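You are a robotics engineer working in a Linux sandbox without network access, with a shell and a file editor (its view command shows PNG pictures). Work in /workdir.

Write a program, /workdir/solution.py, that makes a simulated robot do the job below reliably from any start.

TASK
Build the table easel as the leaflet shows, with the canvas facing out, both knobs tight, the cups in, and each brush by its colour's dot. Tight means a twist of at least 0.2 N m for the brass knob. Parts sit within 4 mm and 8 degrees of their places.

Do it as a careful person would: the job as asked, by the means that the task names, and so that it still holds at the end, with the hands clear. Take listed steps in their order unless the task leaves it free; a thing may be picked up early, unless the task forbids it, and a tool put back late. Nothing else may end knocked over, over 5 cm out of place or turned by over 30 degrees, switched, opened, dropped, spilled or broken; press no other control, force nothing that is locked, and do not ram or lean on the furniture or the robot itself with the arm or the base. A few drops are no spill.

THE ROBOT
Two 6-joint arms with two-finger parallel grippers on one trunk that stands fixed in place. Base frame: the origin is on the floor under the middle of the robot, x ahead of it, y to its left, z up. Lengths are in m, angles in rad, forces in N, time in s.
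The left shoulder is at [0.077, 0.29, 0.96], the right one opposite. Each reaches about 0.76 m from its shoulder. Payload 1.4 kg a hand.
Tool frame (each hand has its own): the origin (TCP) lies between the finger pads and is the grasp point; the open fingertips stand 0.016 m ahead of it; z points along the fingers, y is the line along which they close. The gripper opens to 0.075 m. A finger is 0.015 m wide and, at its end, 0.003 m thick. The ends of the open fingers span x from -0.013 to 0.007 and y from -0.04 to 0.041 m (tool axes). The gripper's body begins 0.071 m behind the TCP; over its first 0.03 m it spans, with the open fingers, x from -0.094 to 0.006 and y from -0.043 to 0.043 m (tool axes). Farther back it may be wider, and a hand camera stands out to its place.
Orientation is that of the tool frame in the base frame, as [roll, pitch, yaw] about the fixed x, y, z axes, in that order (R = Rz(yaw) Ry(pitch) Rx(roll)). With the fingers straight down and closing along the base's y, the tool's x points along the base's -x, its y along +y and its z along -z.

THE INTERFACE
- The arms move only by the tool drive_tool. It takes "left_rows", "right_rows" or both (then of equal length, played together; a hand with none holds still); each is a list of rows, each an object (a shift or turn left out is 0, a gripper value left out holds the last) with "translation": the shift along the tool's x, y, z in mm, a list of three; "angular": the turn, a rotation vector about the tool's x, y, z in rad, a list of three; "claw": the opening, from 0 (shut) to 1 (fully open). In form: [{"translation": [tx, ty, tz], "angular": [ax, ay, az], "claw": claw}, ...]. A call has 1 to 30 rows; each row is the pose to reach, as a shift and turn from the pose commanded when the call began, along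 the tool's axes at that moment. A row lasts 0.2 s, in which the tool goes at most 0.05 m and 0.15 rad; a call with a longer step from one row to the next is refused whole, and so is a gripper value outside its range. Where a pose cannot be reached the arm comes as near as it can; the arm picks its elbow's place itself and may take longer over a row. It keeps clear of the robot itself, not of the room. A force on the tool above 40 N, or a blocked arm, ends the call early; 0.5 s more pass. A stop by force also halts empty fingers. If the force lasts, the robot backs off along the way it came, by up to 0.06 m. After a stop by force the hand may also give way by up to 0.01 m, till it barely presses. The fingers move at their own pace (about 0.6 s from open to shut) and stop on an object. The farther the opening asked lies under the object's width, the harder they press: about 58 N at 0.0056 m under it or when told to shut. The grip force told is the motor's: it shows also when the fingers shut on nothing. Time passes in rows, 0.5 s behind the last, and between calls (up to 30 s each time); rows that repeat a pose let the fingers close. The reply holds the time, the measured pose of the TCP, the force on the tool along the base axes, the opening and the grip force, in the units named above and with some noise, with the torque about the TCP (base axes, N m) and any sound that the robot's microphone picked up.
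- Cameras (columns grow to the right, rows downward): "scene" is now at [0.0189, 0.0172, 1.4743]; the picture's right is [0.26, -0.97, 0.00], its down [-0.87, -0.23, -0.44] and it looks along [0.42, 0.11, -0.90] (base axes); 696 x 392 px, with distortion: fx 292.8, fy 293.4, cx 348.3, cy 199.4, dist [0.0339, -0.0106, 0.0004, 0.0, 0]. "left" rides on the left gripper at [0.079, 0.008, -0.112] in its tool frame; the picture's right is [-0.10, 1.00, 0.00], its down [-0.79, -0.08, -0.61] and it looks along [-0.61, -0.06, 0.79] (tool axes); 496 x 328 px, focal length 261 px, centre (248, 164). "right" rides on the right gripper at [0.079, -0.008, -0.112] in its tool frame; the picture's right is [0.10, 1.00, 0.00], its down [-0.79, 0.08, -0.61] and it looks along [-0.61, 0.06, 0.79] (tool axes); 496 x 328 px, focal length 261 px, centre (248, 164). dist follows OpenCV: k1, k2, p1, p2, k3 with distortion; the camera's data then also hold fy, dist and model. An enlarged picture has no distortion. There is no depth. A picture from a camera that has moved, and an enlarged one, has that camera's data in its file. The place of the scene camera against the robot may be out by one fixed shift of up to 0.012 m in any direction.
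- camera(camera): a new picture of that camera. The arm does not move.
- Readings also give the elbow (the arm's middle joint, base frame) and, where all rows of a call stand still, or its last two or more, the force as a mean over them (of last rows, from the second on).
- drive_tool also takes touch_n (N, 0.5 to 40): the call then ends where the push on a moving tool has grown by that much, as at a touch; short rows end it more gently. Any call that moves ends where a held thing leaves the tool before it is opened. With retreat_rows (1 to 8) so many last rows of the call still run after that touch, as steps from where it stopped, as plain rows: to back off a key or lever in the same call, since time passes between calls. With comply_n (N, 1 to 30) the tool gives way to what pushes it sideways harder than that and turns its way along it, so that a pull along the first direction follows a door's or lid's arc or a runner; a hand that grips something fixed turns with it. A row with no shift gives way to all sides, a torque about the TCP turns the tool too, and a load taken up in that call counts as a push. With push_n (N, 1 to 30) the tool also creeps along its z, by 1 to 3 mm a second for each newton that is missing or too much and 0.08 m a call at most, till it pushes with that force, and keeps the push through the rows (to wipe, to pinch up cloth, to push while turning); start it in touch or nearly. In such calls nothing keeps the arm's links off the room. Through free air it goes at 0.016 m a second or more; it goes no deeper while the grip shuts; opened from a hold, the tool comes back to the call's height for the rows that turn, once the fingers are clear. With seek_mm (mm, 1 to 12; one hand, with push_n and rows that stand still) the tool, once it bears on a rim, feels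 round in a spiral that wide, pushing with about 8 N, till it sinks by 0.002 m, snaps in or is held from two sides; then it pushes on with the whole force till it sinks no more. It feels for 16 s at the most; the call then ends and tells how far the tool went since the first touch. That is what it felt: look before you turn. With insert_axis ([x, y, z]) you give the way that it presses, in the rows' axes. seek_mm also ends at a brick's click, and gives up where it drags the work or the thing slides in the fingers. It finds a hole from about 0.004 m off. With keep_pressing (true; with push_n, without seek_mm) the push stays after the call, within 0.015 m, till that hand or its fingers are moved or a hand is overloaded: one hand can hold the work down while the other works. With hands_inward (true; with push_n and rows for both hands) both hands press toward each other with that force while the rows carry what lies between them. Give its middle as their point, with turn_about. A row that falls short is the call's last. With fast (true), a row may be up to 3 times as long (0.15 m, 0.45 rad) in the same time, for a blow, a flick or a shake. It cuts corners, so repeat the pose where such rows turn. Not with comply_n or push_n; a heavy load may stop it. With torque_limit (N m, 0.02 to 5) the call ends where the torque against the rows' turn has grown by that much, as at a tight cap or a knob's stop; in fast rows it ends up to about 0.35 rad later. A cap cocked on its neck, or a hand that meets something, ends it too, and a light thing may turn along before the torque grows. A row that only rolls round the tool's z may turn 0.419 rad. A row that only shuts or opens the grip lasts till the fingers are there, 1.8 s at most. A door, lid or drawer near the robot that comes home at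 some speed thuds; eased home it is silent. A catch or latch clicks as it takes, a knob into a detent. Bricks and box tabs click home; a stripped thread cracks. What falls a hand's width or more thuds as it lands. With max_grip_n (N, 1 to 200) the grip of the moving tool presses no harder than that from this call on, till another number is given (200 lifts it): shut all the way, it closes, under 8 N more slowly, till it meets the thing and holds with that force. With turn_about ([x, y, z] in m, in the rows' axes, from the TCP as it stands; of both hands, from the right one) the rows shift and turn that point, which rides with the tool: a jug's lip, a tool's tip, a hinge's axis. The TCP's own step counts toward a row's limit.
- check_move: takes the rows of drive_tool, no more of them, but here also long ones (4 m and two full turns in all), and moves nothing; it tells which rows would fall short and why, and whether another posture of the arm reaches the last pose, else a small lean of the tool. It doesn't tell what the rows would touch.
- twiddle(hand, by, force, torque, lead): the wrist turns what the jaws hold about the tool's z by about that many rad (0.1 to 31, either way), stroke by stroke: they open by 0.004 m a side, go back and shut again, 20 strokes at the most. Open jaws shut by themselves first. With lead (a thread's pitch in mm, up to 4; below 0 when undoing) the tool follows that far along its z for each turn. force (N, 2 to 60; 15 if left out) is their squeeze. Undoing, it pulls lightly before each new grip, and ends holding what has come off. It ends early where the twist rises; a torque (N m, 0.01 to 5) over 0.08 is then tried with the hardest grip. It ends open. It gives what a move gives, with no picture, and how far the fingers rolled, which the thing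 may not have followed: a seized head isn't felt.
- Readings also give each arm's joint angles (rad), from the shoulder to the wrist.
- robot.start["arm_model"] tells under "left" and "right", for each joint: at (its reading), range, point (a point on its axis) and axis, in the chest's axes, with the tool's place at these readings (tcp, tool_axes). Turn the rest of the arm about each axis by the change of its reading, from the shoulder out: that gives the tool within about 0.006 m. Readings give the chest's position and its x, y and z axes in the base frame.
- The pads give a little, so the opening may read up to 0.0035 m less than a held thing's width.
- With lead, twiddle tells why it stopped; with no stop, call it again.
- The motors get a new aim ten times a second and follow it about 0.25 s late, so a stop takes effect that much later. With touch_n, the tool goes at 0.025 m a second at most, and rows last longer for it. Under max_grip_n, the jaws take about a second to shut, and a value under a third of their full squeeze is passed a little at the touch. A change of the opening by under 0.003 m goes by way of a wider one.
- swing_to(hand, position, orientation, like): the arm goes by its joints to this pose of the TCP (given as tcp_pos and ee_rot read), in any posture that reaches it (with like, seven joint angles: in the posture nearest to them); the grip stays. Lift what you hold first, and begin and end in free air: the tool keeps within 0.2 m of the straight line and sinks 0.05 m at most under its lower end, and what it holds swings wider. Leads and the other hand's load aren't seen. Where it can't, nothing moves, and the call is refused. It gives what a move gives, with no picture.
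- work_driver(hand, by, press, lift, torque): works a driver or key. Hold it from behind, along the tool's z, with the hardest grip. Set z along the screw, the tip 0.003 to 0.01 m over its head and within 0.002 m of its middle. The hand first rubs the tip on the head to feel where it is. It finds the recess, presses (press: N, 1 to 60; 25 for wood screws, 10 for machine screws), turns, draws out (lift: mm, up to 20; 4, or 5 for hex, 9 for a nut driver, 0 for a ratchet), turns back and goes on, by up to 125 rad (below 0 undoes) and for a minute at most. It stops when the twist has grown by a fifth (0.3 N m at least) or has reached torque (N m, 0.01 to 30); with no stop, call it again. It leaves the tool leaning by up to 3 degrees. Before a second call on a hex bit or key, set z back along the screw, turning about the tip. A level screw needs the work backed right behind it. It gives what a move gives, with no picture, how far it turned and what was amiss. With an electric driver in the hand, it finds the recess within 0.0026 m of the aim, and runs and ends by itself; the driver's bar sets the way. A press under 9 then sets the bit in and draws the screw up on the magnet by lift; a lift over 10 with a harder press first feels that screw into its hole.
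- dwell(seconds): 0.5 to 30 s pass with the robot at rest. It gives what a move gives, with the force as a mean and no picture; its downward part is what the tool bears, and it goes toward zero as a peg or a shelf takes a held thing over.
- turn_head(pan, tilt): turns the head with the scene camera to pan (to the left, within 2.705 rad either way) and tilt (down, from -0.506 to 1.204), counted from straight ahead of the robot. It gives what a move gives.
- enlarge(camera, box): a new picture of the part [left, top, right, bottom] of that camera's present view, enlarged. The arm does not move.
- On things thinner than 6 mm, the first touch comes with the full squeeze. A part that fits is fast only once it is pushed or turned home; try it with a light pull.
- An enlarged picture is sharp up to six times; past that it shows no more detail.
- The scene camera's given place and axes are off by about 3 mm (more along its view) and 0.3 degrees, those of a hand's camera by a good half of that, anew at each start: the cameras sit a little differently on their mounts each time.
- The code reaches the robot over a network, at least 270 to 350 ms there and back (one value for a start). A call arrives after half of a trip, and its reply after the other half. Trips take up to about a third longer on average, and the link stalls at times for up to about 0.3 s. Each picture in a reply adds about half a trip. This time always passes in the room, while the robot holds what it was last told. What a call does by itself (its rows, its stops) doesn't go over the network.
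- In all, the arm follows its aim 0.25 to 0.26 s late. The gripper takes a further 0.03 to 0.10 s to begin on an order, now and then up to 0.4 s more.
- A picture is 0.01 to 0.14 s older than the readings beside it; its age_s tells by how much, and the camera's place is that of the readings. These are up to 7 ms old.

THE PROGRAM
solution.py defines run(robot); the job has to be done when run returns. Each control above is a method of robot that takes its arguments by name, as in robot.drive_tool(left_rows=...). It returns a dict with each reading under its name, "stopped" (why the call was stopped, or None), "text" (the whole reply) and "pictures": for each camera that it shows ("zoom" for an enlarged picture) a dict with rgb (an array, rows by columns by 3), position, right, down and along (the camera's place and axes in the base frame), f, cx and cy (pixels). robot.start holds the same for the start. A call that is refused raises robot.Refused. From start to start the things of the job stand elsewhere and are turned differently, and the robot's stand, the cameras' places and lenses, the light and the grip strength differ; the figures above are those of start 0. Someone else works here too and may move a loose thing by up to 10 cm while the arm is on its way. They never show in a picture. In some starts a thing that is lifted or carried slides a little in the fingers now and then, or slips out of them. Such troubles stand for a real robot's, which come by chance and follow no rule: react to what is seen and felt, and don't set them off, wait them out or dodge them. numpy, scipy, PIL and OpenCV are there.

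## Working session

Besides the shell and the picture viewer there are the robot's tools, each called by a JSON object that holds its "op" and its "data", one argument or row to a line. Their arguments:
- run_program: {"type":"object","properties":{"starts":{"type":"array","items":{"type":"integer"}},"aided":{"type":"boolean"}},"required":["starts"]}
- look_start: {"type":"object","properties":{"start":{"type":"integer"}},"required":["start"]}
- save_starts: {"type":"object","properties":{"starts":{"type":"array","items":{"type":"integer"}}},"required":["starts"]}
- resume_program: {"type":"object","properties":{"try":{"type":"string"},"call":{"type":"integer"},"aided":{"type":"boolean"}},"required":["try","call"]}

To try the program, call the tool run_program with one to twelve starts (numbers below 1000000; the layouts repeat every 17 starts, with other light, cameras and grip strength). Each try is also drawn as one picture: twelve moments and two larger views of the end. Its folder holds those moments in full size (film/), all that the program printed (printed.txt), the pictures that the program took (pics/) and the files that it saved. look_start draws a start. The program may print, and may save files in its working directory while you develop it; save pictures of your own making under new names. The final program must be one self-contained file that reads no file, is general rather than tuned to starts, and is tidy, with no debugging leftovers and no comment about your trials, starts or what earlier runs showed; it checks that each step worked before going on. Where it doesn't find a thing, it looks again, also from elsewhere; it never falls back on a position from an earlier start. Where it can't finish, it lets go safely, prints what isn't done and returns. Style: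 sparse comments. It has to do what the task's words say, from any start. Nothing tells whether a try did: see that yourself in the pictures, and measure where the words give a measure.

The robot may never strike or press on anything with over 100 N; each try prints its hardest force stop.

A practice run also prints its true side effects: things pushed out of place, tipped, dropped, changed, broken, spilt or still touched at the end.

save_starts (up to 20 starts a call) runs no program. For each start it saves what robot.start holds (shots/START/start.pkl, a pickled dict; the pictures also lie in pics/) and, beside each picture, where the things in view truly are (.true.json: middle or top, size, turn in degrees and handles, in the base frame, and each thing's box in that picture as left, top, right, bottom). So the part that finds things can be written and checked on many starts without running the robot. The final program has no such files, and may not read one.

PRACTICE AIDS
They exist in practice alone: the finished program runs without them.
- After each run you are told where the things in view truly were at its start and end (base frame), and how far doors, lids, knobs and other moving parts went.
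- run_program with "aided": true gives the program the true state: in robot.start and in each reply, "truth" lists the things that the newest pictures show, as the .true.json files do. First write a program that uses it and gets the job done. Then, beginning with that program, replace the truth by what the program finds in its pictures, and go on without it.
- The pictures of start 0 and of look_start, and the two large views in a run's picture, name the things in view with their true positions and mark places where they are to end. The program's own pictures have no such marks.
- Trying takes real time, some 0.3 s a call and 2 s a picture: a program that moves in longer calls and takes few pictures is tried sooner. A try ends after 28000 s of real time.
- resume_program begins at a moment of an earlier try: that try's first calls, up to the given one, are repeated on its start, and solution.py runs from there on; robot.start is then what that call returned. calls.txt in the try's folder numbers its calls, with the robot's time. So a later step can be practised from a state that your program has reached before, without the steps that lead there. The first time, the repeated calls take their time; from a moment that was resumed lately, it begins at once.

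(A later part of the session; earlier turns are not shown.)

```bash
cd /workdir; cat src/h_plan.py
```

```text
from g_world import *  #dev


# ---------------------------------------------------------------- grasps and paths

class Grasp:
    """The tool's pose on a part. Point lies between the pads; their tips end dip below it and at most deep past it (mm)."""

    def __init__(self, point, yaw, tilt, width, cost=0.0, dip=99, frame=np.eye(4), deep=14):
        R = tool_axes(yaw * DEG, tilt * DEG)
        beyond = np.clip((dip - 5.7 * abs(R[2, 0])) / max(-R[2, 2], 0.01), 3, deep)
        self.G = at_mm(*point) @ frame @ pose(R=R) @ at_mm(z=beyond - 16)
        self.width, self.cost = width * MM, cost


def bar_grasps(kind):
    """Across the bar; leaning to the front, where that keeps the hand's camera clear of the uprights."""
    (front, _, bottom), (back, _, top) = SHAPES[kind].low / MM, SHAPES[kind].high / MM
    top = min(top, 11.8)
    leans = {'brace': (0, 8, 12, 16, 20, 24), 'ledge': (0, 8, 12, 16, 20), 'clamp': (0, 9), 'rail': (0, 10, 18)}[kind]
    spots = (-30, -15, 0, 10, 20, 30, 40) + (87,) * (kind == 'brace')
    for lean, yaw, tilt, y, shallow in itertools.product(leans, (90, -90), range(-60, 61, 5), spots, (0, 3.3)):
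        frame = spin(EY, -lean)
        width = frame[:3, 0] @ [back - front, 0, top - bottom]
        point = np.array([back, y, top]) - frame[:3, 0] * width / 2 + frame[:3, 2] * (shallow - 5 * (lean == 0))
        cost = (lean / 20) ** 2 + min(y / 60, 1) ** 2 + (tilt / 80) ** 2 + shallow / (2.5 if lean else 6)
        yield Grasp(point, yaw, tilt, width, cost, 6.5, frame)


def grasps(kind):
    product = itertools.product
    if kind in BARS:
        return list(bar_grasps(kind))
    if kind == 'base':
        return [Grasp((-30, y, 19), 0, tilt, 38, ((tilt - 65) / 20) ** 2, 12) for y, tilt in product(POSTS, range(30, 66, 5))]
    if kind == 'upright':
        return [Grasp((0, 0, z), yaw, tilt, 14 if yaw else 20, min(abs(tilt - 50) / 60, 1) ** 2 + z / 400 + (deep < 14), deep=deep)
                for z, yaw, tilt, deep in product((180, 165, 150, 130, 110), (0, 90), range(-130, 131, 10), (14, 4.5))]
    if kind == 'canvas':
        return [Grasp((0, y, 89), yaw, tilt, 12.9, (y / 60) ** 2)
                for y, yaw, tilt in product(range(-40, 41, 10), (90, -90), range(-60, 61, 5))]
    if kind == 'peg':
        return [Grasp((0, 0, z), 0, tilt, 14, ((tilt - 40) / 60) ** 2 + ((z + 10) / 6) ** 2, 5, spin(EY, -90))
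                for z, tilt in product((-10, -12, -14, -16), range(-20, 61, 5))]
    if kind == 'cup':
        return [Grasp((0, 0, z), 0, tilt, 30, (tilt / 120) ** 2 + abs(z - 32) / 30, dip, deep=9)
                for (z, dip), tilt in product(((32, 8), (20, 12), (10, 8)), range(-140, 141, 5))]
    if kind == 'knob':
        return [Grasp((0, 0, 9.5), 0, tilt, 25.8, ((tilt - 50) / 30) ** 2, 7) for tilt in range(-40, 66, 5)]
    return [Grasp((0, 0, z), 0, tilt, 14, min(abs(tilt - 30) / 60, 1) ** 2 + z / 60 + (deep < 14), deep=deep)
            for z, tilt, deep in product((52, 60, 76), range(-130, 131, 10), (14, 4.5))]


def twins(kind):
    """The turns that leave a part looking the same."""
    count = {'peg': 8, 'upright': 2, 'brace': 2, 'rail': 2}.get(kind, 24 if kind in ROUND else 1)
    return np.array([spin(EZ, 360 * k / count) for k in range(count)])


class Seat:
    """A part's place. short(d) is its pose d mm before it is home; it engages at depth and is guided from snug on."""

    def __init__(self, short, depth, forces=(), wiggle=0.0, cost=0.0, snug=999):
        self.short, self.depth, self.forces, self.wiggle, self.cost, self.snug = short, depth, forces, wiggle, cost, snug
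        self.caught, self.start, self.stop = max(depth - 6.5, 3.2), depth + 16, 0

    def stretch(self, start, stop, cost=0.0):
        """The same seat, for a grasp that takes the part along a stretch of its way only."""
        seat = copy.copy(self)
        seat.start, seat.stop, seat.cost = start, stop, self.cost + cost
        return seat

    def way(self):
        marks = [self.start, *np.linspace(min(self.depth, self.start), self.stop, int(self.depth / 17) + 2)]
        return np.array([self.short(d) for d in marks])

    def axis(self):
        return unit(self.short(0)[:3, 3] - self.short(1)[:3, 3])

    def left(self, thing):
        """How many mm the part still has to go."""
        return float((self.short(0)[:3, 3] - thing.T[:3, 3]) @ self.axis()) / MM

    def twin(self, thing):
        """Of the turns that leave the part looking the same, the one that it has here."""
        return max(twins(thing.kind), key=lambda turn: ((self.short(0) @ turn)[:3, :3] * thing.T[:3, :3]).sum())

    def has(self, thing, left=3.0, aside=3.2, degrees=6.5):
        """Whether the part is in, with no more than so much left to go."""
        T = self.short(self.left(thing)) @ self.twin(thing)
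        turn = angle(T[:3, 2], thing.T[:3, 2]) if thing.kind in ROUND else norm(gap(thing.T, T)[3:])
        return -4 < self.left(thing) < left and norm(thing.T[:3, 3] - T[:3, 3]) < aside * MM and turn < degrees * DEG

    def engages(self, thing):
        return bool(self.forces) and self.has(thing, self.caught, 7, 15)


def lying(T, cost=0.0):
    return Seat(lambda d: shifted(T, EZ * d * MM), 16, cost=cost)


def as_found(thing):
    """The canvas may also be taken at a slant: the closing fingers then tip it forward in its rack."""
    T, leans = thing.T, (0, 5, 9, 13, 17, 21) if thing.kind == 'canvas' and thing.T[2, 2] > 0.9 else (0,)
    return [lying(turned_about(T, apply(T, EZ * 0.089), -T[:3, 1] * lean * DEG), (lean / 15) ** 2) for lean in leans]


class Transfer:
    """Finds the cheapest chain of grasps that takes a part from the first of some stations to the second,
    if need be by way of the others. A station is a list of seats. Clearances are worked out only when they matter."""

    def __init__(self, planner, thing, stations):
        self.planner, self.thing = planner, thing
        self.obstacles = planner.obstacles(planner.arms[0], thing)
        self.holds = list(itertools.product(planner.arms, grasps(thing.kind)))
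        self.prices = np.array([g.cost for _, g in self.holds])
        self.tools = np.array([g.G for _, g in self.holds])
        for failed in planner.mishaps:
            alike = (self.tools[:, :3, :3] * failed.grasp.G[:3, :3]).sum((1, 2)) > 2.95
            self.prices += np.array([arm is failed.arm for arm, _ in self.holds]) * (0.2 + 0.4 * alike)
        self.tips = np.array([apply(g.G, np.vstack([f.points + EY * k * g.width / 2 for k, f in FINGERS.items()]))
                              for _, g in self.holds])
        self.variants, self.costs, self.rated = [], [], {}
        self.least = np.zeros((0, len(self.holds)))
        self.extend(stations)

    def extend(self, stations):
        turns = twins(self.thing.kind)
        for seats in stations:
            ways = np.concatenate([seat.way() @ turns[:, None] for seat in seats])
            floor = min(apply(ways[0, -1], self.thing.shape.points)[:, 2].min(), self.planner.kit[2, 3])
            above = (self.tips @ ways[:, -1, 2, :3].T).min(1) + ways[:, -1, 2, 3] > floor - MM
            costs = np.full(above.shape, np.inf)
            for arm in self.planner.arms:
                h, j = np.nonzero(above & np.array([[a is arm] for a, _ in self.holds]))
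                far = norm(ways[0, -1, :3, 3] - arm.chain.shoulder)
                costs[h, j] = self.planner.strain(arm, ways[j] @ self.tools[h, None]) + far
            self.variants.append(list(itertools.product(seats, turns)))
            self.costs.append(costs + [seat.cost for seat, _ in self.variants[-1]])
        self.least = np.array([costs.min(1) for costs in self.costs])

    def rate(self, station, hold):
        """Adds the cost of clearance to a hold's best variant at a station. False if that was done before."""
        j = self.costs[station][hold].argmin()
        if (station, hold, j) in self.rated:
            return False
        (arm, grasp), (seat, turn) = self.holds[hold], self.variants[station][j]
        if clearance([(PALM, grasp.G), (CAMERAS[arm.side], grasp.G)], [(self.thing.shape, np.eye(4))], 0.01) < 4 * MM:
            rating = (np.inf,)
        elif seat.forces:
            rating = (self.planner.crowding(arm, seat.way()[::-1] @ turn @ grasp.G, grasp.width + 5 * MM, self.obstacles),)
        else:
            rating = self.planner.way_out(arm, seat.short(0) @ turn @ grasp.G, grasp.width, self.obstacles)
        self.rated[station, hold, j] = rating
        self.costs[station][hold, j] += rating[0] - 0.1
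        self.least[station, hold] = self.costs[station][hold].min()
        return True

    def leg(self, a, b):
        while True:
            totals = self.least[a] + self.least[b] + self.prices
            hold = totals.argmin()
            if totals[hold] == np.inf:
                return None
            if not (self.rate(b, hold) or self.rate(a, hold)):
                break
        i, j = (self.costs[station][hold].argmin() for station in (a, b))
        (arm, grasp), (start, turn), (seat, twin) = self.holds[hold], self.variants[a][i], self.variants[b][j]
        return SimpleNamespace(cost=totals[hold], thing=self.thing, arm=arm, grasp=grasp, approach=self.rated[a, hold, i][1:],
                               turn=inv(self.thing.T) @ start.short(0) @ turn, seat=seat, twin=twin)

    def detour(self, limit):
        """The first leg of the cheapest chain with the fewest stops, none of whose legs costs over the limit."""
        best = (2 * limit, None)
        for tries in range(60 * (len(self.least) > 2)):
            onward = [(self.least + self.least[1] + self.prices).min(1)]
            while len(onward) < (5 if onward[-1][0] == np.inf else 2):
                by_hold = (self.least[2:] + onward[-1][2:, None]).min(0)
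                onward.append((self.least + by_hold + self.prices).min(1))
            if onward[-1][0] + 0.1 * tries >= best[0]:
                break
            chain = [0]
            for rest in onward[-2::-1]:
                chain.append(2 + ((self.least[2:] + self.least[chain[-1]] + self.prices).min(1) + rest[2:]).argmin())
            legs = [self.leg(a, b) for a, b in zip(chain, chain[1:] + [1])]
            if all(leg and leg.cost < limit for leg in legs):
                best = min(best, (sum(leg.cost for leg in legs), legs[0]), key=lambda option: option[0])
                note('  detour', tries, chain, np.array([leg.cost for leg in legs]), len(self.rated))  #dev
        return best[1]


class Planner(World):
    MARGIN = 0.022

    def obstacles(self, arm, but=None):
        other = self.other(arm)
        return ([(s, self.kit) for s in [TABLE, LEAFLET, MAT] + PROPS + RACKS] + [(TRUNK, arm.mount)]
                + [(t.shape, t.T) for t in self.known() if t.arm is not arm and t is not but]
                + other.body(other.q, other.width)[:6 * (but is None)])

    def room(self, arm, q, width, obstacles, enough, load=()):
        """The clearance of fingers and load, or that of the rest of the arm less a margin."""
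        body = arm.body(q, width)
        near = clearance(body[4:] + [(s, body[2][1] @ T) for s, T in load], obstacles, enough)
        if body[2][1][0, 3] - arm.mount[0, 3] < 0.4:  # the robot guards its trunk by the readings
            near = clearance(arm.body(q - arm.q + arm.angles, width), [(TRUNK, arm.mount)], near + 4 * MM) - 4 * MM
        return clearance(body[:4], obstacles, near + 4 * MM) - 4 * MM

    def escape(self, arm, q, room):
        """The shortest straight way out of a tight place, as joint angles."""
        H, here, best = arm.tool(q), room(q), [q]
        ways = [-H[:3, 2], EZ, -self.kit[:3, 0]]
        ways += [unit(a + b) for a, b in itertools.combinations(ways, 2)] + [EY, -EY]
        paths, most = [[q] for _ in ways], here + 3 * MM
        for distance in np.arange(0.01, 0.3 * (here < 0.012), 0.01):
            for k in [k for k, path in enumerate(paths) if path]:
                q = arm.joints(shifted(H, ways[k] * distance))
                free = room(q)
                paths[k] = paths[k] + [q] if arm.slack(q) > 0.02 and free > min(here - 0.5 * MM, 0.6 * here) else None
                if paths[k] and free > most:
                    best, most = paths[k], free
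            if most > self.MARGIN:
                break
        return best

    def route(self, arm, ends, room):
        """A free path in joint space, by two trees that grow toward each other."""
        rng = self.rng
        tools = [arm.tool(q) for q in ends]
        rooms = [room(q) - 2 * MM for q in ends]

        def length(step):
            return norm(step[:3]) + 0.18 * norm(step[3:])

        def advance(a, b):
            done = s = 0.0
            while done < 1:
                q = a + (b - a) * s
                need = min(self.MARGIN, *(r + 0.12 * length(gap(arm.tool(q), H)) for r, H in zip(rooms, tools)))
                spare = room(q) - min(need, max(need * care, 5 * MM))
                if spare < 0:
                    break
                done, s = s, min(1.0, s + (spare + 0.012) / max(length(arm.chain.jacobian(q) @ (b - a)), 1e-6))
            return done

        def grow(tree, target):
            branch = min(tree, key=lambda path: norm(path[-1] - target))
            done = advance(branch[-1], target)
            if done > 0.1:
                tree.append(branch + [branch[-1] + (target - branch[-1]) * (done if done == 1 else 0.8 * done)])
            return done

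        def cut_short(path):
            if len(path) < 3:
                return path
            last = next((k for k in range(len(path) - 1, 1, -1) if advance(path[0], path[k]) == 1), 1)
            return [path[0]] + cut_short(path[last:])

        care = 1.0
        if advance(*ends) == 1:
            return list(ends)
        trees = [[[q]] for q in ends]
        for k in range(1500):
            tree, other, care = trees[k % 2], trees[1 - k % 2], min(1, 120 / (k + 1))
            q = tree[rng.integers(len(tree))][-1]
            H = shifted(arm.tool(q + (other[0][0] - q) * rng.uniform() ** 2), EZ * 0.25 * rng.uniform(0.2, 1) ** 2)
            scatter = min(0.03 * k, 1.5) * rng.uniform()
            target = arm.joints(nudged(H, rng.normal(size=6) * np.repeat([0.08, 0.4], 3) * scatter))
            if arm.slack(target) > 0.06 and grow(tree, target) > 0.1 and grow(other, tree[-1][-1]) == 1:
                note('  route', k)  #dev
                return cut_short(trees[0][-1] + trees[1][-1][-2::-1])
        raise Setback('no free way for the %s arm' % arm.name)

    def travel(self, arm, H, jaws=None):
        """Takes the tool to a pose through free air, slowly where things are near."""
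        obstacles, load = self.obstacles(arm), [(arm.held.shape, arm.held.place)] if arm.held else []
        arm.trim = np.zeros(3)

        def room(q, width=max(jaws or 0, arm.width)):
            return self.room(arm, q, width, obstacles, 0.05, load)

        out = self.escape(arm, arm.q, lambda q: room(q, arm.width))
        arm.glide([arm.tool(q) for q in out[1:]], 0.015)
        home = self.escape(arm, arm.joints(H), room)
        path = self.route(arm, (arm.q, home[-1]), room) + home[-2::-1]
        fine = np.vstack([np.linspace(a, b, int(np.abs(b - a).max() / 0.01) + 2) for a, b in zip(path, path[1:])])
        poses = [arm.tool(q) for q in fine]
        steps = np.array([gap(B, A) for A, B in zip(poses, poses[1:])])
        care = self.MARGIN / np.clip([room(q) for q in fine[::5]], self.MARGIN / 3, self.MARGIN)
        time = np.max([np.linalg.norm(steps[:, :3], axis=1) / 0.04, np.linalg.norm(steps[:, 3:], axis=1) / 0.12,
                       np.abs(np.diff(fine, axis=0)).max(1) / 0.14], axis=0)
        time = (time * care.repeat(5)[:len(time)]).cumsum()
        count = math.ceil(time[-1]) + 2
        pace = np.minimum(np.minimum(np.arange(count), np.arange(count)[::-1]) + 1, 3).cumsum()
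        marks = np.searchsorted(time, pace[:-1] / pace[-1] * time[-1])
        arm.glide([poses[k] for k in marks] + [H], 0.048, jaws)
        off = gap(arm.aim, arm.reading)
        if norm(off[:3]) > 15 * MM or norm(off[3:]) > 0.06:
            note('travel OFF', off / MM)  #dev
            arm.anchor(arm.reading)
            raise Setback('the %s arm did not get there' % arm.name)

    def park(self, arm):
        if not arm.parked:
            self.travel(arm, self.parking(arm))
            arm.anchor(arm.aim)
            arm.parked = True

    def parking(self, arm):
        return arm.mount @ pose([0.2, 0.58 * arm.side, 1.03], tool_axes(arm.side * 1.1, 0.4))

    def view_from_hand(self, arm, targets, busy=(), unlike=None, distances=(0.22, 0.27, 0.34), dips=(20, 30, 40, 50, 65)):
        """Brings a free hand's camera to where it sees the points, from another side than unlike does."""
        targets = np.atleast_2d(targets)
        middle, options = targets.mean(0), []
        first = unit((self.head.camera[:3, 3] if unlike is None else unlike) - middle)
        for yaw, dip, roll, distance in itertools.product(range(0, 360, 15), dips, (0, 25, -25), distances):
            along = rot(EZ * yaw * DEG) @ rot(EY * dip * DEG) @ rot(EX * roll * DEG)
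            C = pose(middle - along[:, 0] * distance, along[:, [1, 2, 0]]) @ spin(EX, -14)
            H = C @ inv(arm.lens)
            cost = 4 * distance + abs(roll) / 100 + 3 * max(0, 0.9 - angle(-along[:, 0], first))
            options.append((cost + norm(H[:3, 3] - arm.H[:3, 3]), H, C[:3, 3]))
        joints = arm.joints(np.array([H for _, H, _ in options]))
        obstacles = self.obstacles(arm) + list(busy)
        blockers = self.blockers(arm)[0] + [(s, T, 5 * MM) for s, T in busy]
        for k in sorted(np.flatnonzero(arm.slack(joints) > 0.1), key=lambda k: options[k][0]):
            _, H, eye = options[k]
            X = targets + unit(eye - targets) * 0.02
            if unhidden(eye, X, blockers).all() and self.room(arm, joints[k], OPENING, obstacles, 0.04) > 0.03:
                self.travel(arm, H, OPENING)
                return True
        return False

    def strain(self, arm, poses):
        """A cost for being near the ends of the arm's reach, over the last axis of an array of poses."""
        q = arm.joints(poses)
        slack = arm.slack(q).min(-1)
        cost = 2 * np.maximum(0, 1 - slack / 0.18) ** 2 + 0.08 * (q[..., 4:] ** 2).sum(-1).mean(-1)
        return np.where(slack > 0.025, cost, np.inf)

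    def crowding(self, arm, poses, width, obstacles, forced=False):
        least = 8 * MM
        for q in arm.joints(np.array(poses)):
            least = self.room(arm, q, width, obstacles, least)
            if least < 0.5 * MM and not forced:
                return np.inf
        return 1.5 * (1 - least / (8 * MM)) ** 2

    def way_out(self, arm, H, width, obstacles, forced=False):
        """The cost, opening and offset with which the open hand best comes to or leaves a pose."""
        best, back = (np.inf, None, None), -H[:3, 2]
        for extra, cost in ((16, 0.0), (10, 0.15), (6, 0.5)):
            jaws = min(width + extra * MM, OPENING)
            here = self.crowding(arm, [H], jaws, obstacles, forced)
            for k, way in enumerate((back, unit(back + EZ), EZ)):
                poses = np.array([shifted(H, way * d) for d in (0, 0.012, 0.025, 0.04)])
                total = cost + 0.05 * k + min(self.strain(arm, poses), 3 if forced else np.inf)
                if total + here < best[0]:
                    later = self.crowding(arm, poses[1:], jaws, obstacles, forced)
                    total += max(here, later) + 0.3 * later
                    best = min(best, (total, jaws, way * 0.04), key=lambda option: option[0])
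        return best

    def stages(self, thing):
        """Free places where the part could be put down: on the mat, and for a bar across the base."""
        obstacles = [(s, T) for s, T in self.obstacles(self.arms[0], thing) if s not in (MAT, TABLE)]
        spots = list(itertools.product(range(-160, 60, 15), range(-400, 401, 25), range(0, 360, 15)))
        usual, others = RESTS.get(thing.kind, ([], []))
        seats = []
        for x, turn in itertools.product((-34, -40, -46) * (thing.kind in BARS), (0, 180)):
            T = self.base.T @ at_mm(x, 0, BASE_TOP) @ spin(EZ, turn) @ resting(thing.kind, usual[0])
            if clearance([(thing.shape, T)], [(t.shape, t.T) for t in self.known()[1:] if t is not thing], 0.01) > 7 * MM:
                seats.append([lying(T)])
        for degrees in others + usual[:1] * (thing.kind not in SLOTS):
            rest, count = resting(thing.kind, degrees), len(seats) + 250
            for x, y, yaw in np.random.default_rng(0).permutation(spots):
                T = at_mm(x, y) @ spin(EZ, yaw) @ rest
                if len(seats) < count and MAT.outside(apply(T, thing.shape.points)[:, :2], 2).max() < -8 * MM:
                    room = clearance([(thing.shape, self.kit @ T)], obstacles, 0.04)
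                    if room > 0.014:
                        seats.append([lying(self.kit @ T, (1 - room / 0.04) ** 2)])
        return seats

    def plan(self, things, seats):
        """The next move of one of the parts: into a seat, or else to where it can be grasped better."""
        transfers = [Transfer(self, thing, [as_found(thing), seats]) for thing in things]
        best = min(filter(None, (transfer.leg(0, 1) for transfer in transfers)), key=lambda leg: leg.cost, default=None)
        if best is None or best.cost > 5:
            for transfer in transfers:
                transfer.extend(self.stages(transfer.thing))
                first = transfer.detour(best.cost - 1 if best else np.inf)
                if first:
                    return first
        if best is None:
            raise Setback('no grasp serves')
        return best
```

```bash
cd /workdir; cat src/i_hand.py
```

```text
from h_plan import *  #dev


# ---------------------------------------------------------------- handling a part

class Handler(Planner):
    def approach(self, thing, arm, G, jaws, offset, fast=True):
        """Brings the open fingers round a part, guided by the hand's camera. A loose part may have gone."""
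        self.park(self.other(arm))
        self.travel(arm, shifted(thing.T @ G, offset), jaws)
        for share in (1, 0.6, 0.6):
            if share < 1:
                arm.glide([shifted(thing.T @ G, offset * share)])
            before = inv(arm.H) @ thing.T @ G
            thing.blur(spread((1.5, 1.5, 0.3), (0.005, 0.005, 0.02)))
            seen = self.look([arm.picture()], thing, 0.6)
            if not (seen or fast):
                above = self.confirm(thing, self.head)
                if not above and False in (seen, above):
                    thing.forget()
                    raise Setback('it is not where it was')
            if seen and norm(gap(inv(arm.H) @ thing.T @ G, before)[:3]) < 2.5 * MM:
                break
        arm.reach([shifted(thing.T @ G, offset * share) for share in (0.6, 0.3, 0.16, 0.08, 0.03, 0)])

    def seize(self, plan):
        thing, arm, G = plan.thing, plan.arm, plan.turn @ plan.grasp.G
        self.approach(thing, arm, G, *plan.approach, thing.fitted or plan.seat.engages(thing))
        x, _, z, _, turn, _ = gap(inv(thing.T @ G) @ arm.H, np.eye(4))
        arm.set_jaws(0)
        note('gripped', arm.width / MM, plan.grasp.width / MM, arm.grip, arm.force)  #dev
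        if abs(arm.width - plan.grasp.width + MM) > (4 if thing.kind in BARS else 2) * MM:
            arm.set_jaws(plan.approach[0])
            arm.glide([shifted(arm.H, plan.approach[1])], 0.008)
            if not thing.fitted:
                thing.forget()
            raise Setback('the grasp missed')
        thing.put(inv(plan.grasp.G @ pose([x, 0, z], rot(EY * turn))), spread((1.5, 0.6, 1.5), (0.015, 0.05, 0.015)), arm)

    def lift(self, plan):
        arm, low = plan.arm, plan.arm.H
        high = shifted(low, EZ * 0.035)
        for _ in range(2):
            arm.glide([high], 0.006)
            note('  lift', gap(arm.H, high) / MM)  #dev
            if arm.H[2, 3] > high[2, 3] - 0.011:
                return
            arm.glide([nudged(low, np.append(rot(EZ * k)[0] * 3 + EZ * 3 * k, EZ * 30 * math.sin(k)) * MM) for k in range(14)])
        arm.glide([low], 0.006)
        self.let_go(plan)
        raise Setback('it is stuck')

    def watch(self, thing, spot, loose=1.0):
        """Measures a held part against the easel with all cameras that see it."""
        views = [thing.arm.picture(), self.head.picture([spot, thing.middle], max(thing.shape.high[1], 0.03))]
        if not self.other(thing.arm).parked:
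            views.append(self.other(thing.arm).picture(spot, 0.065))
        thing.blur(spread((0.3, 0.15, 0.3), (0.004, 0.008, 0.004)) * loose ** 2)
        if self.look(views, thing) is False:
            thing.blur(spread((6, 1, 6), (0.08, 0.2, 0.08)))
            if self.follow(thing, views, 5000) is False:
                raise Setback('it is not seen in the hand')

    def rub(self, plan, marks, radii=0.0, forces=0.0, wiggle=0.0, bias=np.zeros(6)):
        """Takes the held part along its way, circling and wiggling so that it does not catch."""
        thing, arm, seat, aims = plan.thing, plan.arm, plan.seat, []
        axes = swing(EZ, seat.axis())
        rows = np.column_stack(np.broadcast_arrays(marks, radii, forces, wiggle))
        for k, (d, radius, force, sway) in enumerate([*rows, rows[-1] * [1, 0, 1, 0]]):
            shift = axes @ rot(EZ * 1.1 * k)[:, 0] * radius * MM
            turn = axes @ [0.5 * math.sin(0.9 * k), 0.5 * math.cos(0.9 * k), math.sin(0.55 * k)] * sway * DEG
            T = nudged(seat.short(d) @ plan.twin, bias + np.append(shift, turn))
            aims.append(arm.command(T @ inv(thing.place), axes[:, 2] * force, T[:3, 3]))
        arm.play(aims, 0.02, pressing=True)
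        note('  rub', d, force, 'left', seat.left(thing), self.astray(plan) / MM, 'F', arm.force, 'lag', arm.lag / MM)  #dev
        return seat.left(thing)

    def astray(self, plan):
        return gap(plan.thing.T, plan.seat.short(plan.seat.left(plan.thing)) @ plan.twin)

    def relax(self, plan, force):
        arm = plan.arm
        arm.play([arm.command(arm.H, plan.seat.axis() * force, plan.thing.T[:3, 3], moving=False)] * 2, 0.015)
        note('  relax', plan.seat.left(plan.thing), self.astray(plan) / MM, 'F', arm.force, 'lag', arm.lag / MM)  #dev

    def tool(self, plan, d):
        return plan.seat.short(d) @ plan.twin @ inv(plan.thing.place)

    def deliver(self, plan):
        self.park(self.other(plan.arm))
        self.look([plan.arm.picture()], plan.thing)
        self.travel(plan.arm, self.tool(plan, plan.seat.depth + 16))
        self.size_up(plan)
        (self.insert if plan.seat.forces else self.lower)(plan)

    def size_up(self, plan):
        """Finds out just how the held part stands to its place, if need be with the other hand's camera."""
        thing, arm, seat, watcher = plan.thing, plan.arm, plan.seat, self.other(plan.arm)
        mouth = seat.short(seat.depth)[:3, 3]
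        self.watch(thing, mouth, 3)
        for _ in range(2 if seat.forces else 0):
            rates = swing(EZ, seat.axis())[:, :2].T @ thing.rates()[:3]
            doubt = math.sqrt(np.linalg.eigvalsh(rates @ self.belief.cov @ rates.T).max())
            note('  doubt', doubt / MM)  #dev
            busy = arm.body(arm.joints(self.tool(plan, 0)), 0.04)
            unlike = None if watcher.parked else watcher.camera[:3, 3]
            if doubt < (1.8 if thing.kind in BARS else 0.8) * MM or not self.view_from_hand(watcher, mouth, busy, unlike):
                break
            self.look([watcher.picture()], thing)
            self.look([watcher.picture(mouth, 0.065)], thing)

    def press_on(self, plan, until, forces):
        """Works the part along its way, harder each time that it gets no farther."""
        seat, stride, forces = plan.seat, 4, list(forces)
        left = seat.left(plan.thing)
        while forces and left > until:
            guided = left < min(seat.depth - 7, seat.snug)
            count = max(12, int(stride / 2.5))
            marks = np.linspace(left - 1, max(left - stride, seat.stop - 3), count)
            bias = self.astray(plan) * guided * 0.7
            gain = left - self.rub(plan, marks, 1, np.linspace(0.3, 3, count).clip(0, 1) * forces[0], seat.wiggle, bias)
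            left, stride = left - gain, np.clip(4 + 2 * gain, 4, 50)
            if gain < 1.5:
                forces.pop(0)
        return left

    def insert(self, plan):
        thing, arm, seat, pushes = plan.thing, plan.arm, plan.seat, 0
        for attempt, radius in enumerate((1.5, 2.5, 1.5, 4, 2.5, 1.5)):
            entered = seat.engages(thing)
            if not entered:
                if attempt in (2, 4):
                    arm.glide([self.tool(plan, seat.depth + 8)], 0.008)
                    self.size_up(plan)
                arm.reach([self.tool(plan, seat.depth + 5)])
                self.watch(thing, thing.T[:3, 3])
                note('  hover', seat.left(thing), self.astray(plan) / MM)  #dev
                self.rub(plan, np.linspace(seat.depth + 3, seat.depth - 5, 12), radius, np.linspace(-1, 1, 12).clip(0))
                entered = self.press_on(plan, seat.caught - 2.5, (2, 4)) < seat.caught
            if entered:
                self.press_on(plan, seat.stop or -3, np.array(seat.forces) + 2 * min(pushes, 2))
                pushes += 1
            self.relax(plan, 0.7)
            arm.unsettle(6)
            self.watch(thing, thing.T[:3, 3], 2)
            note('  in?', entered, seat.left(thing), self.astray(plan) / MM)  #dev
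            if seat.has(thing, seat.stop + 1.5 + 0.7 * max(pushes, 1), 7, 10):
                return
        raise Setback('it does not go in')

    def lower(self, plan):
        self.rub(plan, np.linspace(30, -1, 20), np.linspace(1.5, 0, 20), np.linspace(-2, 0.7, 20).clip(0))
        self.relax(plan, 0.4)

    def back_off(self, arm, thing):
        _, jaws, offset = self.way_out(arm, arm.H, arm.width, self.obstacles(arm, thing), True)
        arm.set_jaws(jaws)
        arm.glide([shifted(arm.H, offset)], 0.008)

    def let_go(self, plan):
        thing = plan.thing
        if plan.arm.width > 3 * MM:
            thing.put(thing.T, spread((1.2, 1.2, 2), 0.025), about=thing.T[:3, 3])
        else:
            thing.forget()
        self.back_off(plan.arm, thing)

    def move(self, plan):
        """Carries out a plan. After a setback the part is put back, if it is still in the hand."""
        thing, arm = plan.thing, plan.arm
        self.seize(plan)
        racked = thing.kind in SLOTS and thing.T[2, 2] > 0.9
        origin = Seat(lying(thing.T).short, 18, (2,) if racked else (), 1.5)
        try:
            if plan.seat.engages(thing):
                plan.twin = plan.seat.twin(thing)
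                self.insert(plan)
            else:
                self.lift(plan)
                self.deliver(plan)
        except Setback:
            arm.rest()
            if arm.held and arm.width > 3 * MM and not plan.seat.engages(thing):
                plan.seat, plan.twin = origin, np.eye(4)
                self.deliver(plan)
            raise
        finally:
            if arm.held:
                self.let_go(plan)
        views = [arm.picture(), self.head.picture(apply(thing.T, thing.shape.points))]
        if self.look(views, thing) is False:
            thing.blur(spread(5, 0.1))
            if not self.follow(thing, views, 5000):
                thing.forget()
                raise Setback('it did not stay')
        note('RESULT', thing.kind, gap(thing.T, plan.seat.short(0) @ plan.twin) / MM)  #dev

    def draw_board(self, distance):
        """Draws the board toward the robot by the base, which bears on its stops."""
        start, back = self.base.T, self.kit[:3, 0]
        seat = Seat(lambda d: shifted(start, back * (d - distance) * MM), distance, range(5, 22), snug=-9)
        plan = self.plan([self.base], [seat])
        self.seize(plan)
        try:
            self.press_on(plan, 2, seat.forces)
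            self.relax(plan, 0.0)
        finally:
            nearer = np.append(back * (distance - seat.left(self.base)) * MM, np.zeros(3))
            self.head.correct(nearer)
            for arm in self.arms:
                arm.correct(np.outer(np.arange(8) == 6, nearer))
            self.base.put(start, spread((0.6, 0.6, 0.05), (0, 0, 0.004)))
            self.back_off(plan.arm, self.base)

    def widest_sweep(self, knob):
        """The arm, its grasp and the headings (degrees, rising) through which it can turn a knob."""
        options = []
        for arm, tilt in itertools.product(self.arms, range(30, 66, 5)):
            G, obstacles = Grasp((4, 0, 9.5), 0, tilt, 25.8, dip=6.8).G, self.obstacles(arm, knob)

            def free(yaw):
                q = arm.joints(knob.T @ spin(EZ, yaw) @ G)
                return arm.slack(q) > 0.11 and self.room(arm, q, 0.038, obstacles, 0.002) > -MM

            for ok, run in itertools.groupby(range(-147, 148, 7), free):
                yaws = sorted(sorted(run, key=lambda yaw: abs(yaw + 20 * arm.side))[:20])
                if ok and len(yaws) > 5:
                    far = norm(knob.T[:3, 3] - arm.chain.shoulder)
                    options.append((abs(tilt - 45) / 4 - len(yaws) + 10 * far, arm, G, yaws))
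        if not options:
            raise Setback('it cannot be turned')
        return min(options, key=lambda option: option[0])[1:]

    def tighten(self, knob, post):
        """Screws a knob down in long strokes. Once it is snug, short ones must keep meeting the full twist."""
        def height():
            return apply(inv(post.T), knob.T[:3, 3])[2] / MM - RAIL_TOP

        def square_up(sunk=0.0):
            R = swing(EZ, post.T[:3, 2]) @ self.kit[:3, :3]
            knob.put(pose(knob.T[:3, 3] - R[:, 2] * sunk * MM, R), spread(0.5, 0.01))

        def tools(start, end):
            return [knob.T @ spin(EZ, yaw) @ G for yaw in np.linspace(start, end, int(abs(end - start) / 7) + 2)]

        square_up()
        arm, G, sweep = self.widest_sweep(knob)
        middle = now = sweep[len(sweep) // 2]
        snug, firm = height() < 1, 0
        note('SWEEP', arm.name, G[:3, 2] * 10, sweep[0], sweep[-1])  #dev
        self.approach(knob, arm, spin(EZ, now) @ G, 0.04, unit(EZ - tools(now, now)[0][:3, 2]) * 0.04)
        try:
            for stroke in range(int(360 * (THREAD + 6) / np.ptp(sweep)) + 6):
                start, end = (middle + 7, middle - 14) if snug else (sweep[-1], sweep[0])
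                arm.reach(tools(now, start), 2 * MM)
                arm.set_jaws(0)
                held, twist, stopped = abs(arm.width - 0.025) < 2 * MM, 0.0, None
                if held:
                    aims = [arm.command(H, -1.2 * EZ, knob.T[:3, 3]) for H in tools(start, end)]
                    limit = TIGHT if snug else TIGHT / 2
                    stopped = arm.send(arm.rows(aims, 0.02), torque_limit=limit)
                    twist = limit if stopped and 'torque' in stopped else arm.torque[2] - 0.05
                    now = min(sweep, key=lambda yaw: norm(gap(arm.H, tools(yaw, yaw)[0])[3:]))
                    square_up(np.clip(height(), 0, max(start - now, 0) / 360))
                note(' stroke', stroke, held, 'now', now, 'twist', twist, 'snug', snug, 'T', arm.torque * 10, 'w', arm.width / MM, arm.grip, 'height', height())  #dev
                snug, firm = bool(stopped) or twist > TIGHT / 2, firm + 1 if twist >= TIGHT else 0
                arm.set_jaws(0.038)
                if snug or stroke % 3 == 2 or not held:
                    knob.blur(spread(0.5 if held else 3, 0.01))
                    if self.look([arm.picture()], knob) is False and self.confirm(knob, self.head) is False:
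                        raise Setback('it is not seen on its stud')
                    square_up()
                if not held:
                    raise Setback('the fingers missed it')
                if firm >= (2 if height() < 1.8 else 5):
                    return
            raise Setback('it does not come tight')
        finally:
            self.back_off(arm, knob)
```

```bash
cd /workdir; cat src/g_world.py
```

```text
from f_robot import *  #dev


# ---------------------------------------------------------------- finding and following the parts

PARTS = ('canvas', 'ledge', 'clamp', 'rail', *BRUSH_COLOURS, 'upright', 'upright', 'brace',
         'cup', 'cup', 'knob', 'knob', 'peg', 'peg')
RESTS = {  # the ways in which a part can lie, as turns about its y; the usual ones come first
    'canvas': ([0], [90]), 'ledge': ([0], [-90, 90, 164]), 'clamp': ([9.4, 0], [-90, 90, 180]),
    'rail': ([0], [90]), 'brace': ([0], [90]), 'upright': ([0], [90]), 'peg': ([90], [0]),
    'cup': ([0], [90, 180]), 'knob': ([0], [90, 180]), **{colour: ([0], [90]) for colour in BRUSH_COLOURS}}

SLOTS = {  # where the racks hold parts upright
    'upright': [(0, -190), (70, -190)], 'canvas': [(80, -325)],
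    **{colour: [(5, y) for y in (-255, -300, -345, -390)] for colour in BRUSH_COLOURS}}


def resting(kind, degrees):
    """A part's pose on the plane z = 0, its middle over the origin."""
    T = spin(EY, degrees)
    X = apply(T, SHAPES[kind].points)
    return shifted(T, -np.array([*(X.min(0) + X.max(0))[:2] / 2, X[:, 2].min()]))


class World:
    def __init__(self, robot):
        self.robot, self.belief = robot, Belief()
        self.head = Head(robot, self.belief)
        self.arms = [Arm(robot, name, self.belief) for name in ('left', 'right')]
        self.things = [Thing(kind, self.belief) for kind in ('base', *PARTS)]
        self.base, self.kit = self.things[0], None
        self.base.fitted = True
        self.rng, self.mishaps = np.random.default_rng(0), []

    def known(self):
        return [t for t in self.things if t.place is not None]

    def other(self, arm):
        return self.arms[arm is self.arms[0]]

    def blockers(self, eye, but=None):
        """What hides things from an eye: that which stands in the room, and that which rides with it."""
        room = [(s, self.kit, -0.3 * MM) for s in PROPS + RACKS if s is not but]
        room += [(t.shape, t.T, (-0.3 if t is self.base else 0.3) * MM) for t in self.known() if t is not but and t.arm is not eye]
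        riders = [(t.shape, t.T, 1.5 * MM) for t in self.known() if t is not but and t.arm is eye]
        for arm in self.arms:
            body = arm.body(arm.q, arm.width)
            fingers = [(f.shape, f.T, 1.2 * MM) for f in arm.fingers if f is not but]
            if arm is eye:
                riders += fingers + [(PALM, arm.H, 3 * MM)]
            else:
                room += fingers + [(s, T, 4 * MM) for s, T in body[:4]]
        return room, [(s, inv(eye.camera) @ T, grow) for s, T, grow in riders]

    def weigh(self, views, things, fixtures=(), tries=1500):
        """Fits things, and the cameras along with them, to the views."""
        owners = list(dict.fromkeys(v.eye for v in views)) + things
        L, gain = self.belief.whiten(np.vstack([o.rates() for o in owners]))
        rows = dict(zip(owners, L.reshape(-1, 6, len(L))))
        sights = []
        for v in views:
            sights += [Sight(v, t.shape, t.T, rows[t], rows[v.eye], *self.blockers(v.eye, t), t) for t in things]
            sights += [Sight(v, s, self.kit, 0 * L[:6], rows[v.eye], *self.blockers(v.eye, s)) for s in fixtures]
        fit = Fit(sights, tries)
        fit.gain = gain
        return fit

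    def in_view(self, view, shape, T):
        middle = apply(T, shape.middle)
        depth = (middle - view.T[:3, 3]) @ view.T[:3, 2]
        if depth < shape.radius:
            return depth > -shape.radius
        return view.inside(view.project(middle), -1.3 * shape.radius / depth * view.f)

    def orient(self, view, but=()):
        """Places a camera by the board and the well known parts; parts that are not where they were get doubted."""
        marks = [t for t in self.known() if not t.arm and t not in but and t.doubt() < 1.5 * MM
                 and self.in_view(view, t.shape, t.T)]
        fixtures = [s for s in PROPS + RACKS if self.in_view(view, s, self.kit)] + [MAT]
        for tries in (1500, 6000):
            fit = self.weigh([view], marks, fixtures, tries)
            before = view.T  #dev
            if fit.count < 40 or fit.match > 0.5:
                break
            if view.eye is not self.head and tries == 1500:
                view.eye.unsettle(25)
        if fit.count < 40 or fit.match < 0.5:
            note('orient FAILED' if fit.count >= 40 else '  orient none', view.eye.name, fit.count, fit.match)  #dev
            return False
        self.belief.learn(fit)
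        note('  orient', view.eye.name, fit.count, fit.match, fit.x @ fit.x, gap(view.T, before) / MM)  #dev
        for s in fit.sights:
            if s.thing and len(s.match) > 25 and s.match.mean() < 0.35:
                note('doubt', s.thing.kind, len(s.match), s.match.mean())  #dev
                s.thing.blur(spread(2, 0.03))
        self.balance(view)
        return True

    def balance(self, view):
        grid = itertools.product(np.linspace(MAT.low[0], MAT.high[0], 22)[1:-1], np.linspace(-0.4, 0.4, 60), [0])
        X = apply(self.kit, list(grid))
        X = X[Sight(view, MAT, self.kit, None, None, *self.blockers(view.eye)).shown(X, view.T)]
        if len(X) > 200:
            view.eye.gains = MAT_COLOUR / np.median(view.rgb[view.pixels(view.project(X))], axis=0)

    def follow(self, thing, views, tries=1500, least=0.5):
        """Refines a part's pose. True if it was seen, False if it is not there, None if the views do not tell."""
        views = [v for v in views if self.in_view(v, thing.shape, thing.T)]
        if not views:
            return None
        fit = self.weigh(views, [thing], tries=tries)
        before = thing.T  #dev
        if fit.count < 16:
            return None
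        spare = fit.match - least - fit.x @ fit.x / 150 - max(0, 0.5 - fit.colour()) / 2
        seen = bool(spare > 0) if abs(spare) > 2 / fit.count else None
        if seen:
            self.belief.learn(fit)
        note('  follow' if seen else 'follow FAILED' if seen is False else 'follow UNSURE', thing.kind, *[f'{s.view.eye.name[0]}{len(s.match)}:{s.match.sum() / max(len(s.match), 1):.2f}/{getattr(s, "b", 0):.1f}' for s in fit.sights], 'col', fit.colour(), 'x2', fit.x @ fit.x, gap(thing.T, before) / MM)  #dev
        return seen

    def look(self, views, thing=None, least=0.5):
        """Takes in new views. Tells whether the given part was seen in them."""
        for view in views:
            self.orient(view, [thing])
        seen = self.follow(thing, views, least=least) if thing else None
        for other in self.known():
            if other is not thing and not other.arm and other.doubt() > 1.5 * MM:
                self.follow(other, views, 500)
        for view in views:  #dev
            keep_view(self, view)  #dev
        check(self, thing, len(views))  #dev
        return seen

    def find_kit(self, view):
        """Finds the green mat and fits the board's outlines to the picture."""
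        hsv = cv2.cvtColor(cv2.GaussianBlur(view.rgb.astype(np.float32), (0, 0), 1.2), cv2.COLOR_RGB2HSV)
        best = None
        for hues in ((62, 172), (100, 200), (48, 120)):
            mask = cv2.morphologyEx(cv2.inRange(hsv, (hues[0], 0.08, 50), (hues[1], 0.34, 220)),
                                    cv2.MORPH_OPEN, np.ones((3, 3)))
            _, labels, stats, _ = cv2.connectedComponentsWithStats(mask)
            for label in np.flatnonzero(stats[1:, cv2.CC_STAT_AREA] > 3000) + 1:
                eye = view.T[:3, 3]
                flat = view.on_level(np.argwhere(labels == label)[:, ::-1], eye[2] - 1) - eye
                a, b, c, _ = cv2.boxPoints(cv2.minAreaRect(flat[:, :2].astype(np.float32)))
                short, long = sorted((a - b, c - b), key=norm)
                middle = eye + np.array([*(a + c) / 2, -1]) * (MAT.high[1] - MAT.low[1]) / norm(long)
                for turn in (0, math.pi):
                    kit = pose(middle, rot(EZ * (heading(short) + turn))) @ pose(-EX * MAT.middle[0])
                    moves = np.diag([0.015, 0.015, 0.015, 0, 0, 0.03])
                    fit = Fit([Sight(view, s, kit, moves, 0 * moves) for s in [MAT, self.base.shape] + RACKS], 4000)
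                    if best is None or fit.match > best[0]:
                        best = fit.match, nudged(kit, moves @ fit.x)
            if best and best[0] > 0.55:
                note('kit', best[0], best[1][:3, 3] / MM, heading(best[1][:3, 0]) / DEG)  #dev
                self.kit = best[1]
                self.base.put(self.kit, spread((0.3, 0.3, 0.05), (0, 0, 0.002)))
                self.balance(view)
                return True
        return False

    def likely_poses(self, thing, view, rests):
        """Poses on the table at which the part's outline and colour fit a view, the best first."""
        shape, eye = thing.shape, view.T[:3, 3]
        paint = shape.paints[0]
        mask = view.painted(paint).astype(np.uint8)
        lookalikes = [(t.shape, t.T) for t in self.known() if paint in t.shape.paints or t.kind == 'canvas']
        for s, T in lookalikes:
            for corners in s.corners:
                if ((apply(T, corners) - eye) @ view.T[:3, 2]).min() > 0.03:
                    cv2.fillConvexPoly(mask, cv2.convexHull(view.project(apply(T, corners)).astype(np.int32)), 0)
        near = cv2.blur(mask.astype(np.float32), (int(0.012 * view.f / (eye[2] - self.kit[2, 3])) + 1,) * 2) > 0.15
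        grid = np.stack(np.meshgrid(np.arange(-0.3, 0.24, 0.003), np.arange(-0.62, 0.66, 0.003), [0.0]), -1)
        grid = apply(self.kit, grid.reshape(-1, 3))
        found, still = [], np.zeros((6, 1))
        for degrees in rests:
            rest = resting(thing.kind, degrees)
            heart = apply(rest, shape.spots[shape.paints == paint, :3].mean(0))
            rest = shifted(rest, -heart * [1, 1, 0])
            uv = view.project(grid + EZ * heart[2])
            places = grid[view.inside(uv) & near[view.pixels(uv)]]
            cells, members = np.unique((places[:, :2] / 0.12).round(), axis=0, return_inverse=True)
            reach = np.linalg.norm(apply(rest, shape.points)[:, :2], axis=1).max()
            turns = 1 if thing.kind in ROUND and degrees != 90 else 4 * int(np.clip(reach / 0.004, 4, 18))
            for cell, yaw in itertools.product(range(len(cells)), np.arange(turns) * 360 / turns):
                here, lie = places[members.ravel() == cell], pose(R=self.kit[:3, :3]) @ spin(EZ, yaw) @ rest
                scale = view.f / norm(here.mean(0) - eye)
                sight = Sight(view, shape, shifted(lie, here.mean(0)), still, still)
                sight.prepare(np.zeros(1), shape.radius * scale / 6)
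                if len(sight.X) > 15:
                    v, u = view.pixels(view.project(sight.X + (here - here.mean(0))[:, None]))
                    score = (1 / (1 + (view.distances()[way_of(sight.normal), v, u] / (0.002 * scale)) ** 2)).mean(1)
                    found += [(score[k], shifted(lie, here[k])) for k in np.argsort(-score)[:12:3]]
        chosen = []
        for score, T in sorted(found, key=lambda f: -f[0])[:400]:
            if score > 0.4 and len(chosen) < 10 and all(
                    norm(apply(T, shape.middle) - apply(U, shape.middle)) > 0.008 or norm(gap(T, U)[3:]) > 0.6 for U in chosen):
                chosen.append(T)
        return [self.set_down(thing, T, eye) for T in chosen]

    def set_down(self, thing, T, eye):
        """Slides a pose along the line of sight onto the lowest level at which the part has room."""
        racked = T[2, 2] > 0.9 and thing.shape.high[2] > 0.09
        below = [(s, self.kit) for s in [MAT] + ([] if racked else [self.base.shape] + PROPS + RACKS)]
        ray = apply(T, thing.shape.middle) - eye
        foot = apply(T, thing.shape.points)[:, 2].min() - self.kit[2, 3]
        for level in (-MAT_THICK, 0, REST_HEIGHT + thing.shape.low[2] / MM, REST_HEIGHT, 19, BASE_TOP):
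            lower = shifted(T, ray * (level * MM - foot) / ray[2])
            if clearance([(thing.shape, shifted(lower, EZ * up)) for up in (0, 0.005, 0.01)], below, 0) > -2 * MM:
                break
        return lower

    def best_pose(self, thing, poses, view):
        """Fits the part from each pose; gives the poses that are borne out, the best first."""
        fits = []
        for T in poses:
            self.suppose(thing, T)
            fit = self.weigh([view], [thing], tries=400)
            T = nudged(T, fit.sights[0].moves @ fit.x)
            others = [(t.shape, t.T) for t in self.known()[1:] if t is not thing] + [(LEAFLET, self.kit)]
            if fit.count > 15 and fit.evidence() > 0 and clearance([(thing.shape, T)], others, 0) > -4 * MM:
                fits.append((fit.evidence(), T))
        thing.place = None
        return [T for _, T in sorted(fits, key=lambda f: -f[0])]

    def suppose(self, thing, T):
        lean = min(0.2, 0.004 / thing.shape.radius)
        thing.put(T, spread(3, np.array([lean, lean, 0.12])))

    def confirm(self, thing, eye):
        close = eye.picture(apply(thing.T, thing.shape.points))
        seen = self.follow(thing, [close], least=0.55)
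        keep_view(self, close)  #dev
        return seen

    def find_at(self, thing, views, poses):
        """Looks for a part at some given poses, as in its rack."""
        taken, fits = [t.middle for t in self.known() if t is not thing], []
        for T in poses:
            thing.put(T, spread(1, 0.015))
            shown = [v for v in views if self.in_view(v, thing.shape, T)]
            if shown and all(norm(thing.middle - middle) > 0.012 for middle in taken):
                fit = self.weigh(shown, [thing], tries=300)
                if fit.count > 15 and fit.match > 0.5 and fit.colour() > 0.5:
                    fits.append((fit.evidence(), T))
        for _, T in sorted(fits, key=lambda f: -f[0])[:2]:
            thing.put(T, spread(1, 0.015))
            if self.confirm(thing, views[0].eye):
                return True
        thing.forget()
        return False

    def find(self, thing, views, hints=()):
        """Looks for a part all over the views, and confirms it in an enlarged picture."""
        if self.find_at(thing, views, [self.kit @ at_mm(*slot) for slot in SLOTS.get(thing.kind, ())] + list(hints)):
            return True
        for rests in RESTS[thing.kind]:
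            for view in views:
                poses = self.best_pose(thing, self.likely_poses(thing, view, rests), view)
                for _ in range(2):
                    if not poses:
                        break
                    middle = apply(poses[0], thing.shape.middle)
                    close = view.eye.picture(apply(poses[0], thing.shape.points))
                    here = [norm(apply(T, thing.shape.middle) - middle) < 0.02 for T in poses]
                    for T in self.best_pose(thing, itertools.compress(poses, here), close)[:1]:
                        self.suppose(thing, T)
                        if self.follow(thing, [close]):
                            keep_view(self, close)  #dev
                            return True
                    thing.place = None
                    poses = [T for T, done in zip(poses, here) if not done]
        return False

    def keep_up(self):
        """Looks from above whether board, easel or loose parts have moved. Gives the parts that are gone."""
        robot = [(self.head.block, self.head.camera[:3, 3])] + [(arm.mount_block, arm.chain.shoulder) for arm in self.arms]
        easel = [(t.block, t.T[:3, 3]) for t in self.known() if t.fitted]
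        view = self.head.picture(apply(self.kit, [*MAT.points, (0, 0, 0.25)]), 0.02)
        for members, seen in ((robot, lambda: self.orient(view, self.things)), (easel, lambda: self.follow(self.base, [view]))):
            for shift in (0.4, 6, 30):
                self.belief.jolt(members, self.kit[:3, 3], spread((shift, shift, 0), (0, 0, shift / 300)))
                if seen() is not False:
                    break
        for thing in self.known()[1:]:
            thing.blur(spread(0.15, 0.003))
        self.look([view])
        gone = []
        for thing in self.known():
            if not thing.fitted and self.in_view(view, thing.shape, thing.T):
                fit = self.weigh([view], [thing], tries=0)
                if fit.count > 8 and (fit.match < 0.5 or fit.colour() < 0.4):
                    note('suspect', thing.kind, fit.count, fit.match, fit.colour())  #dev
                    thing.blur(spread(2, 0.04))
                    if self.confirm(thing, self.head) is False:
                        thing.forget()
                        gone.append(thing)
        return gone

    def overviews(self):
        """Three enlarged pictures that cover the table round the mat."""
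        views = []
        for y in (-0.33, 0.35, 0.0):
            corners = [(x, y + dy, z) for x, z in ((-0.25, 0), (0.1, 0.2)) for dy in (-0.22, 0.22)]
            views.append(self.head.picture(apply(self.kit, corners), 0.0))
            self.orient(views[-1])
        return views
```

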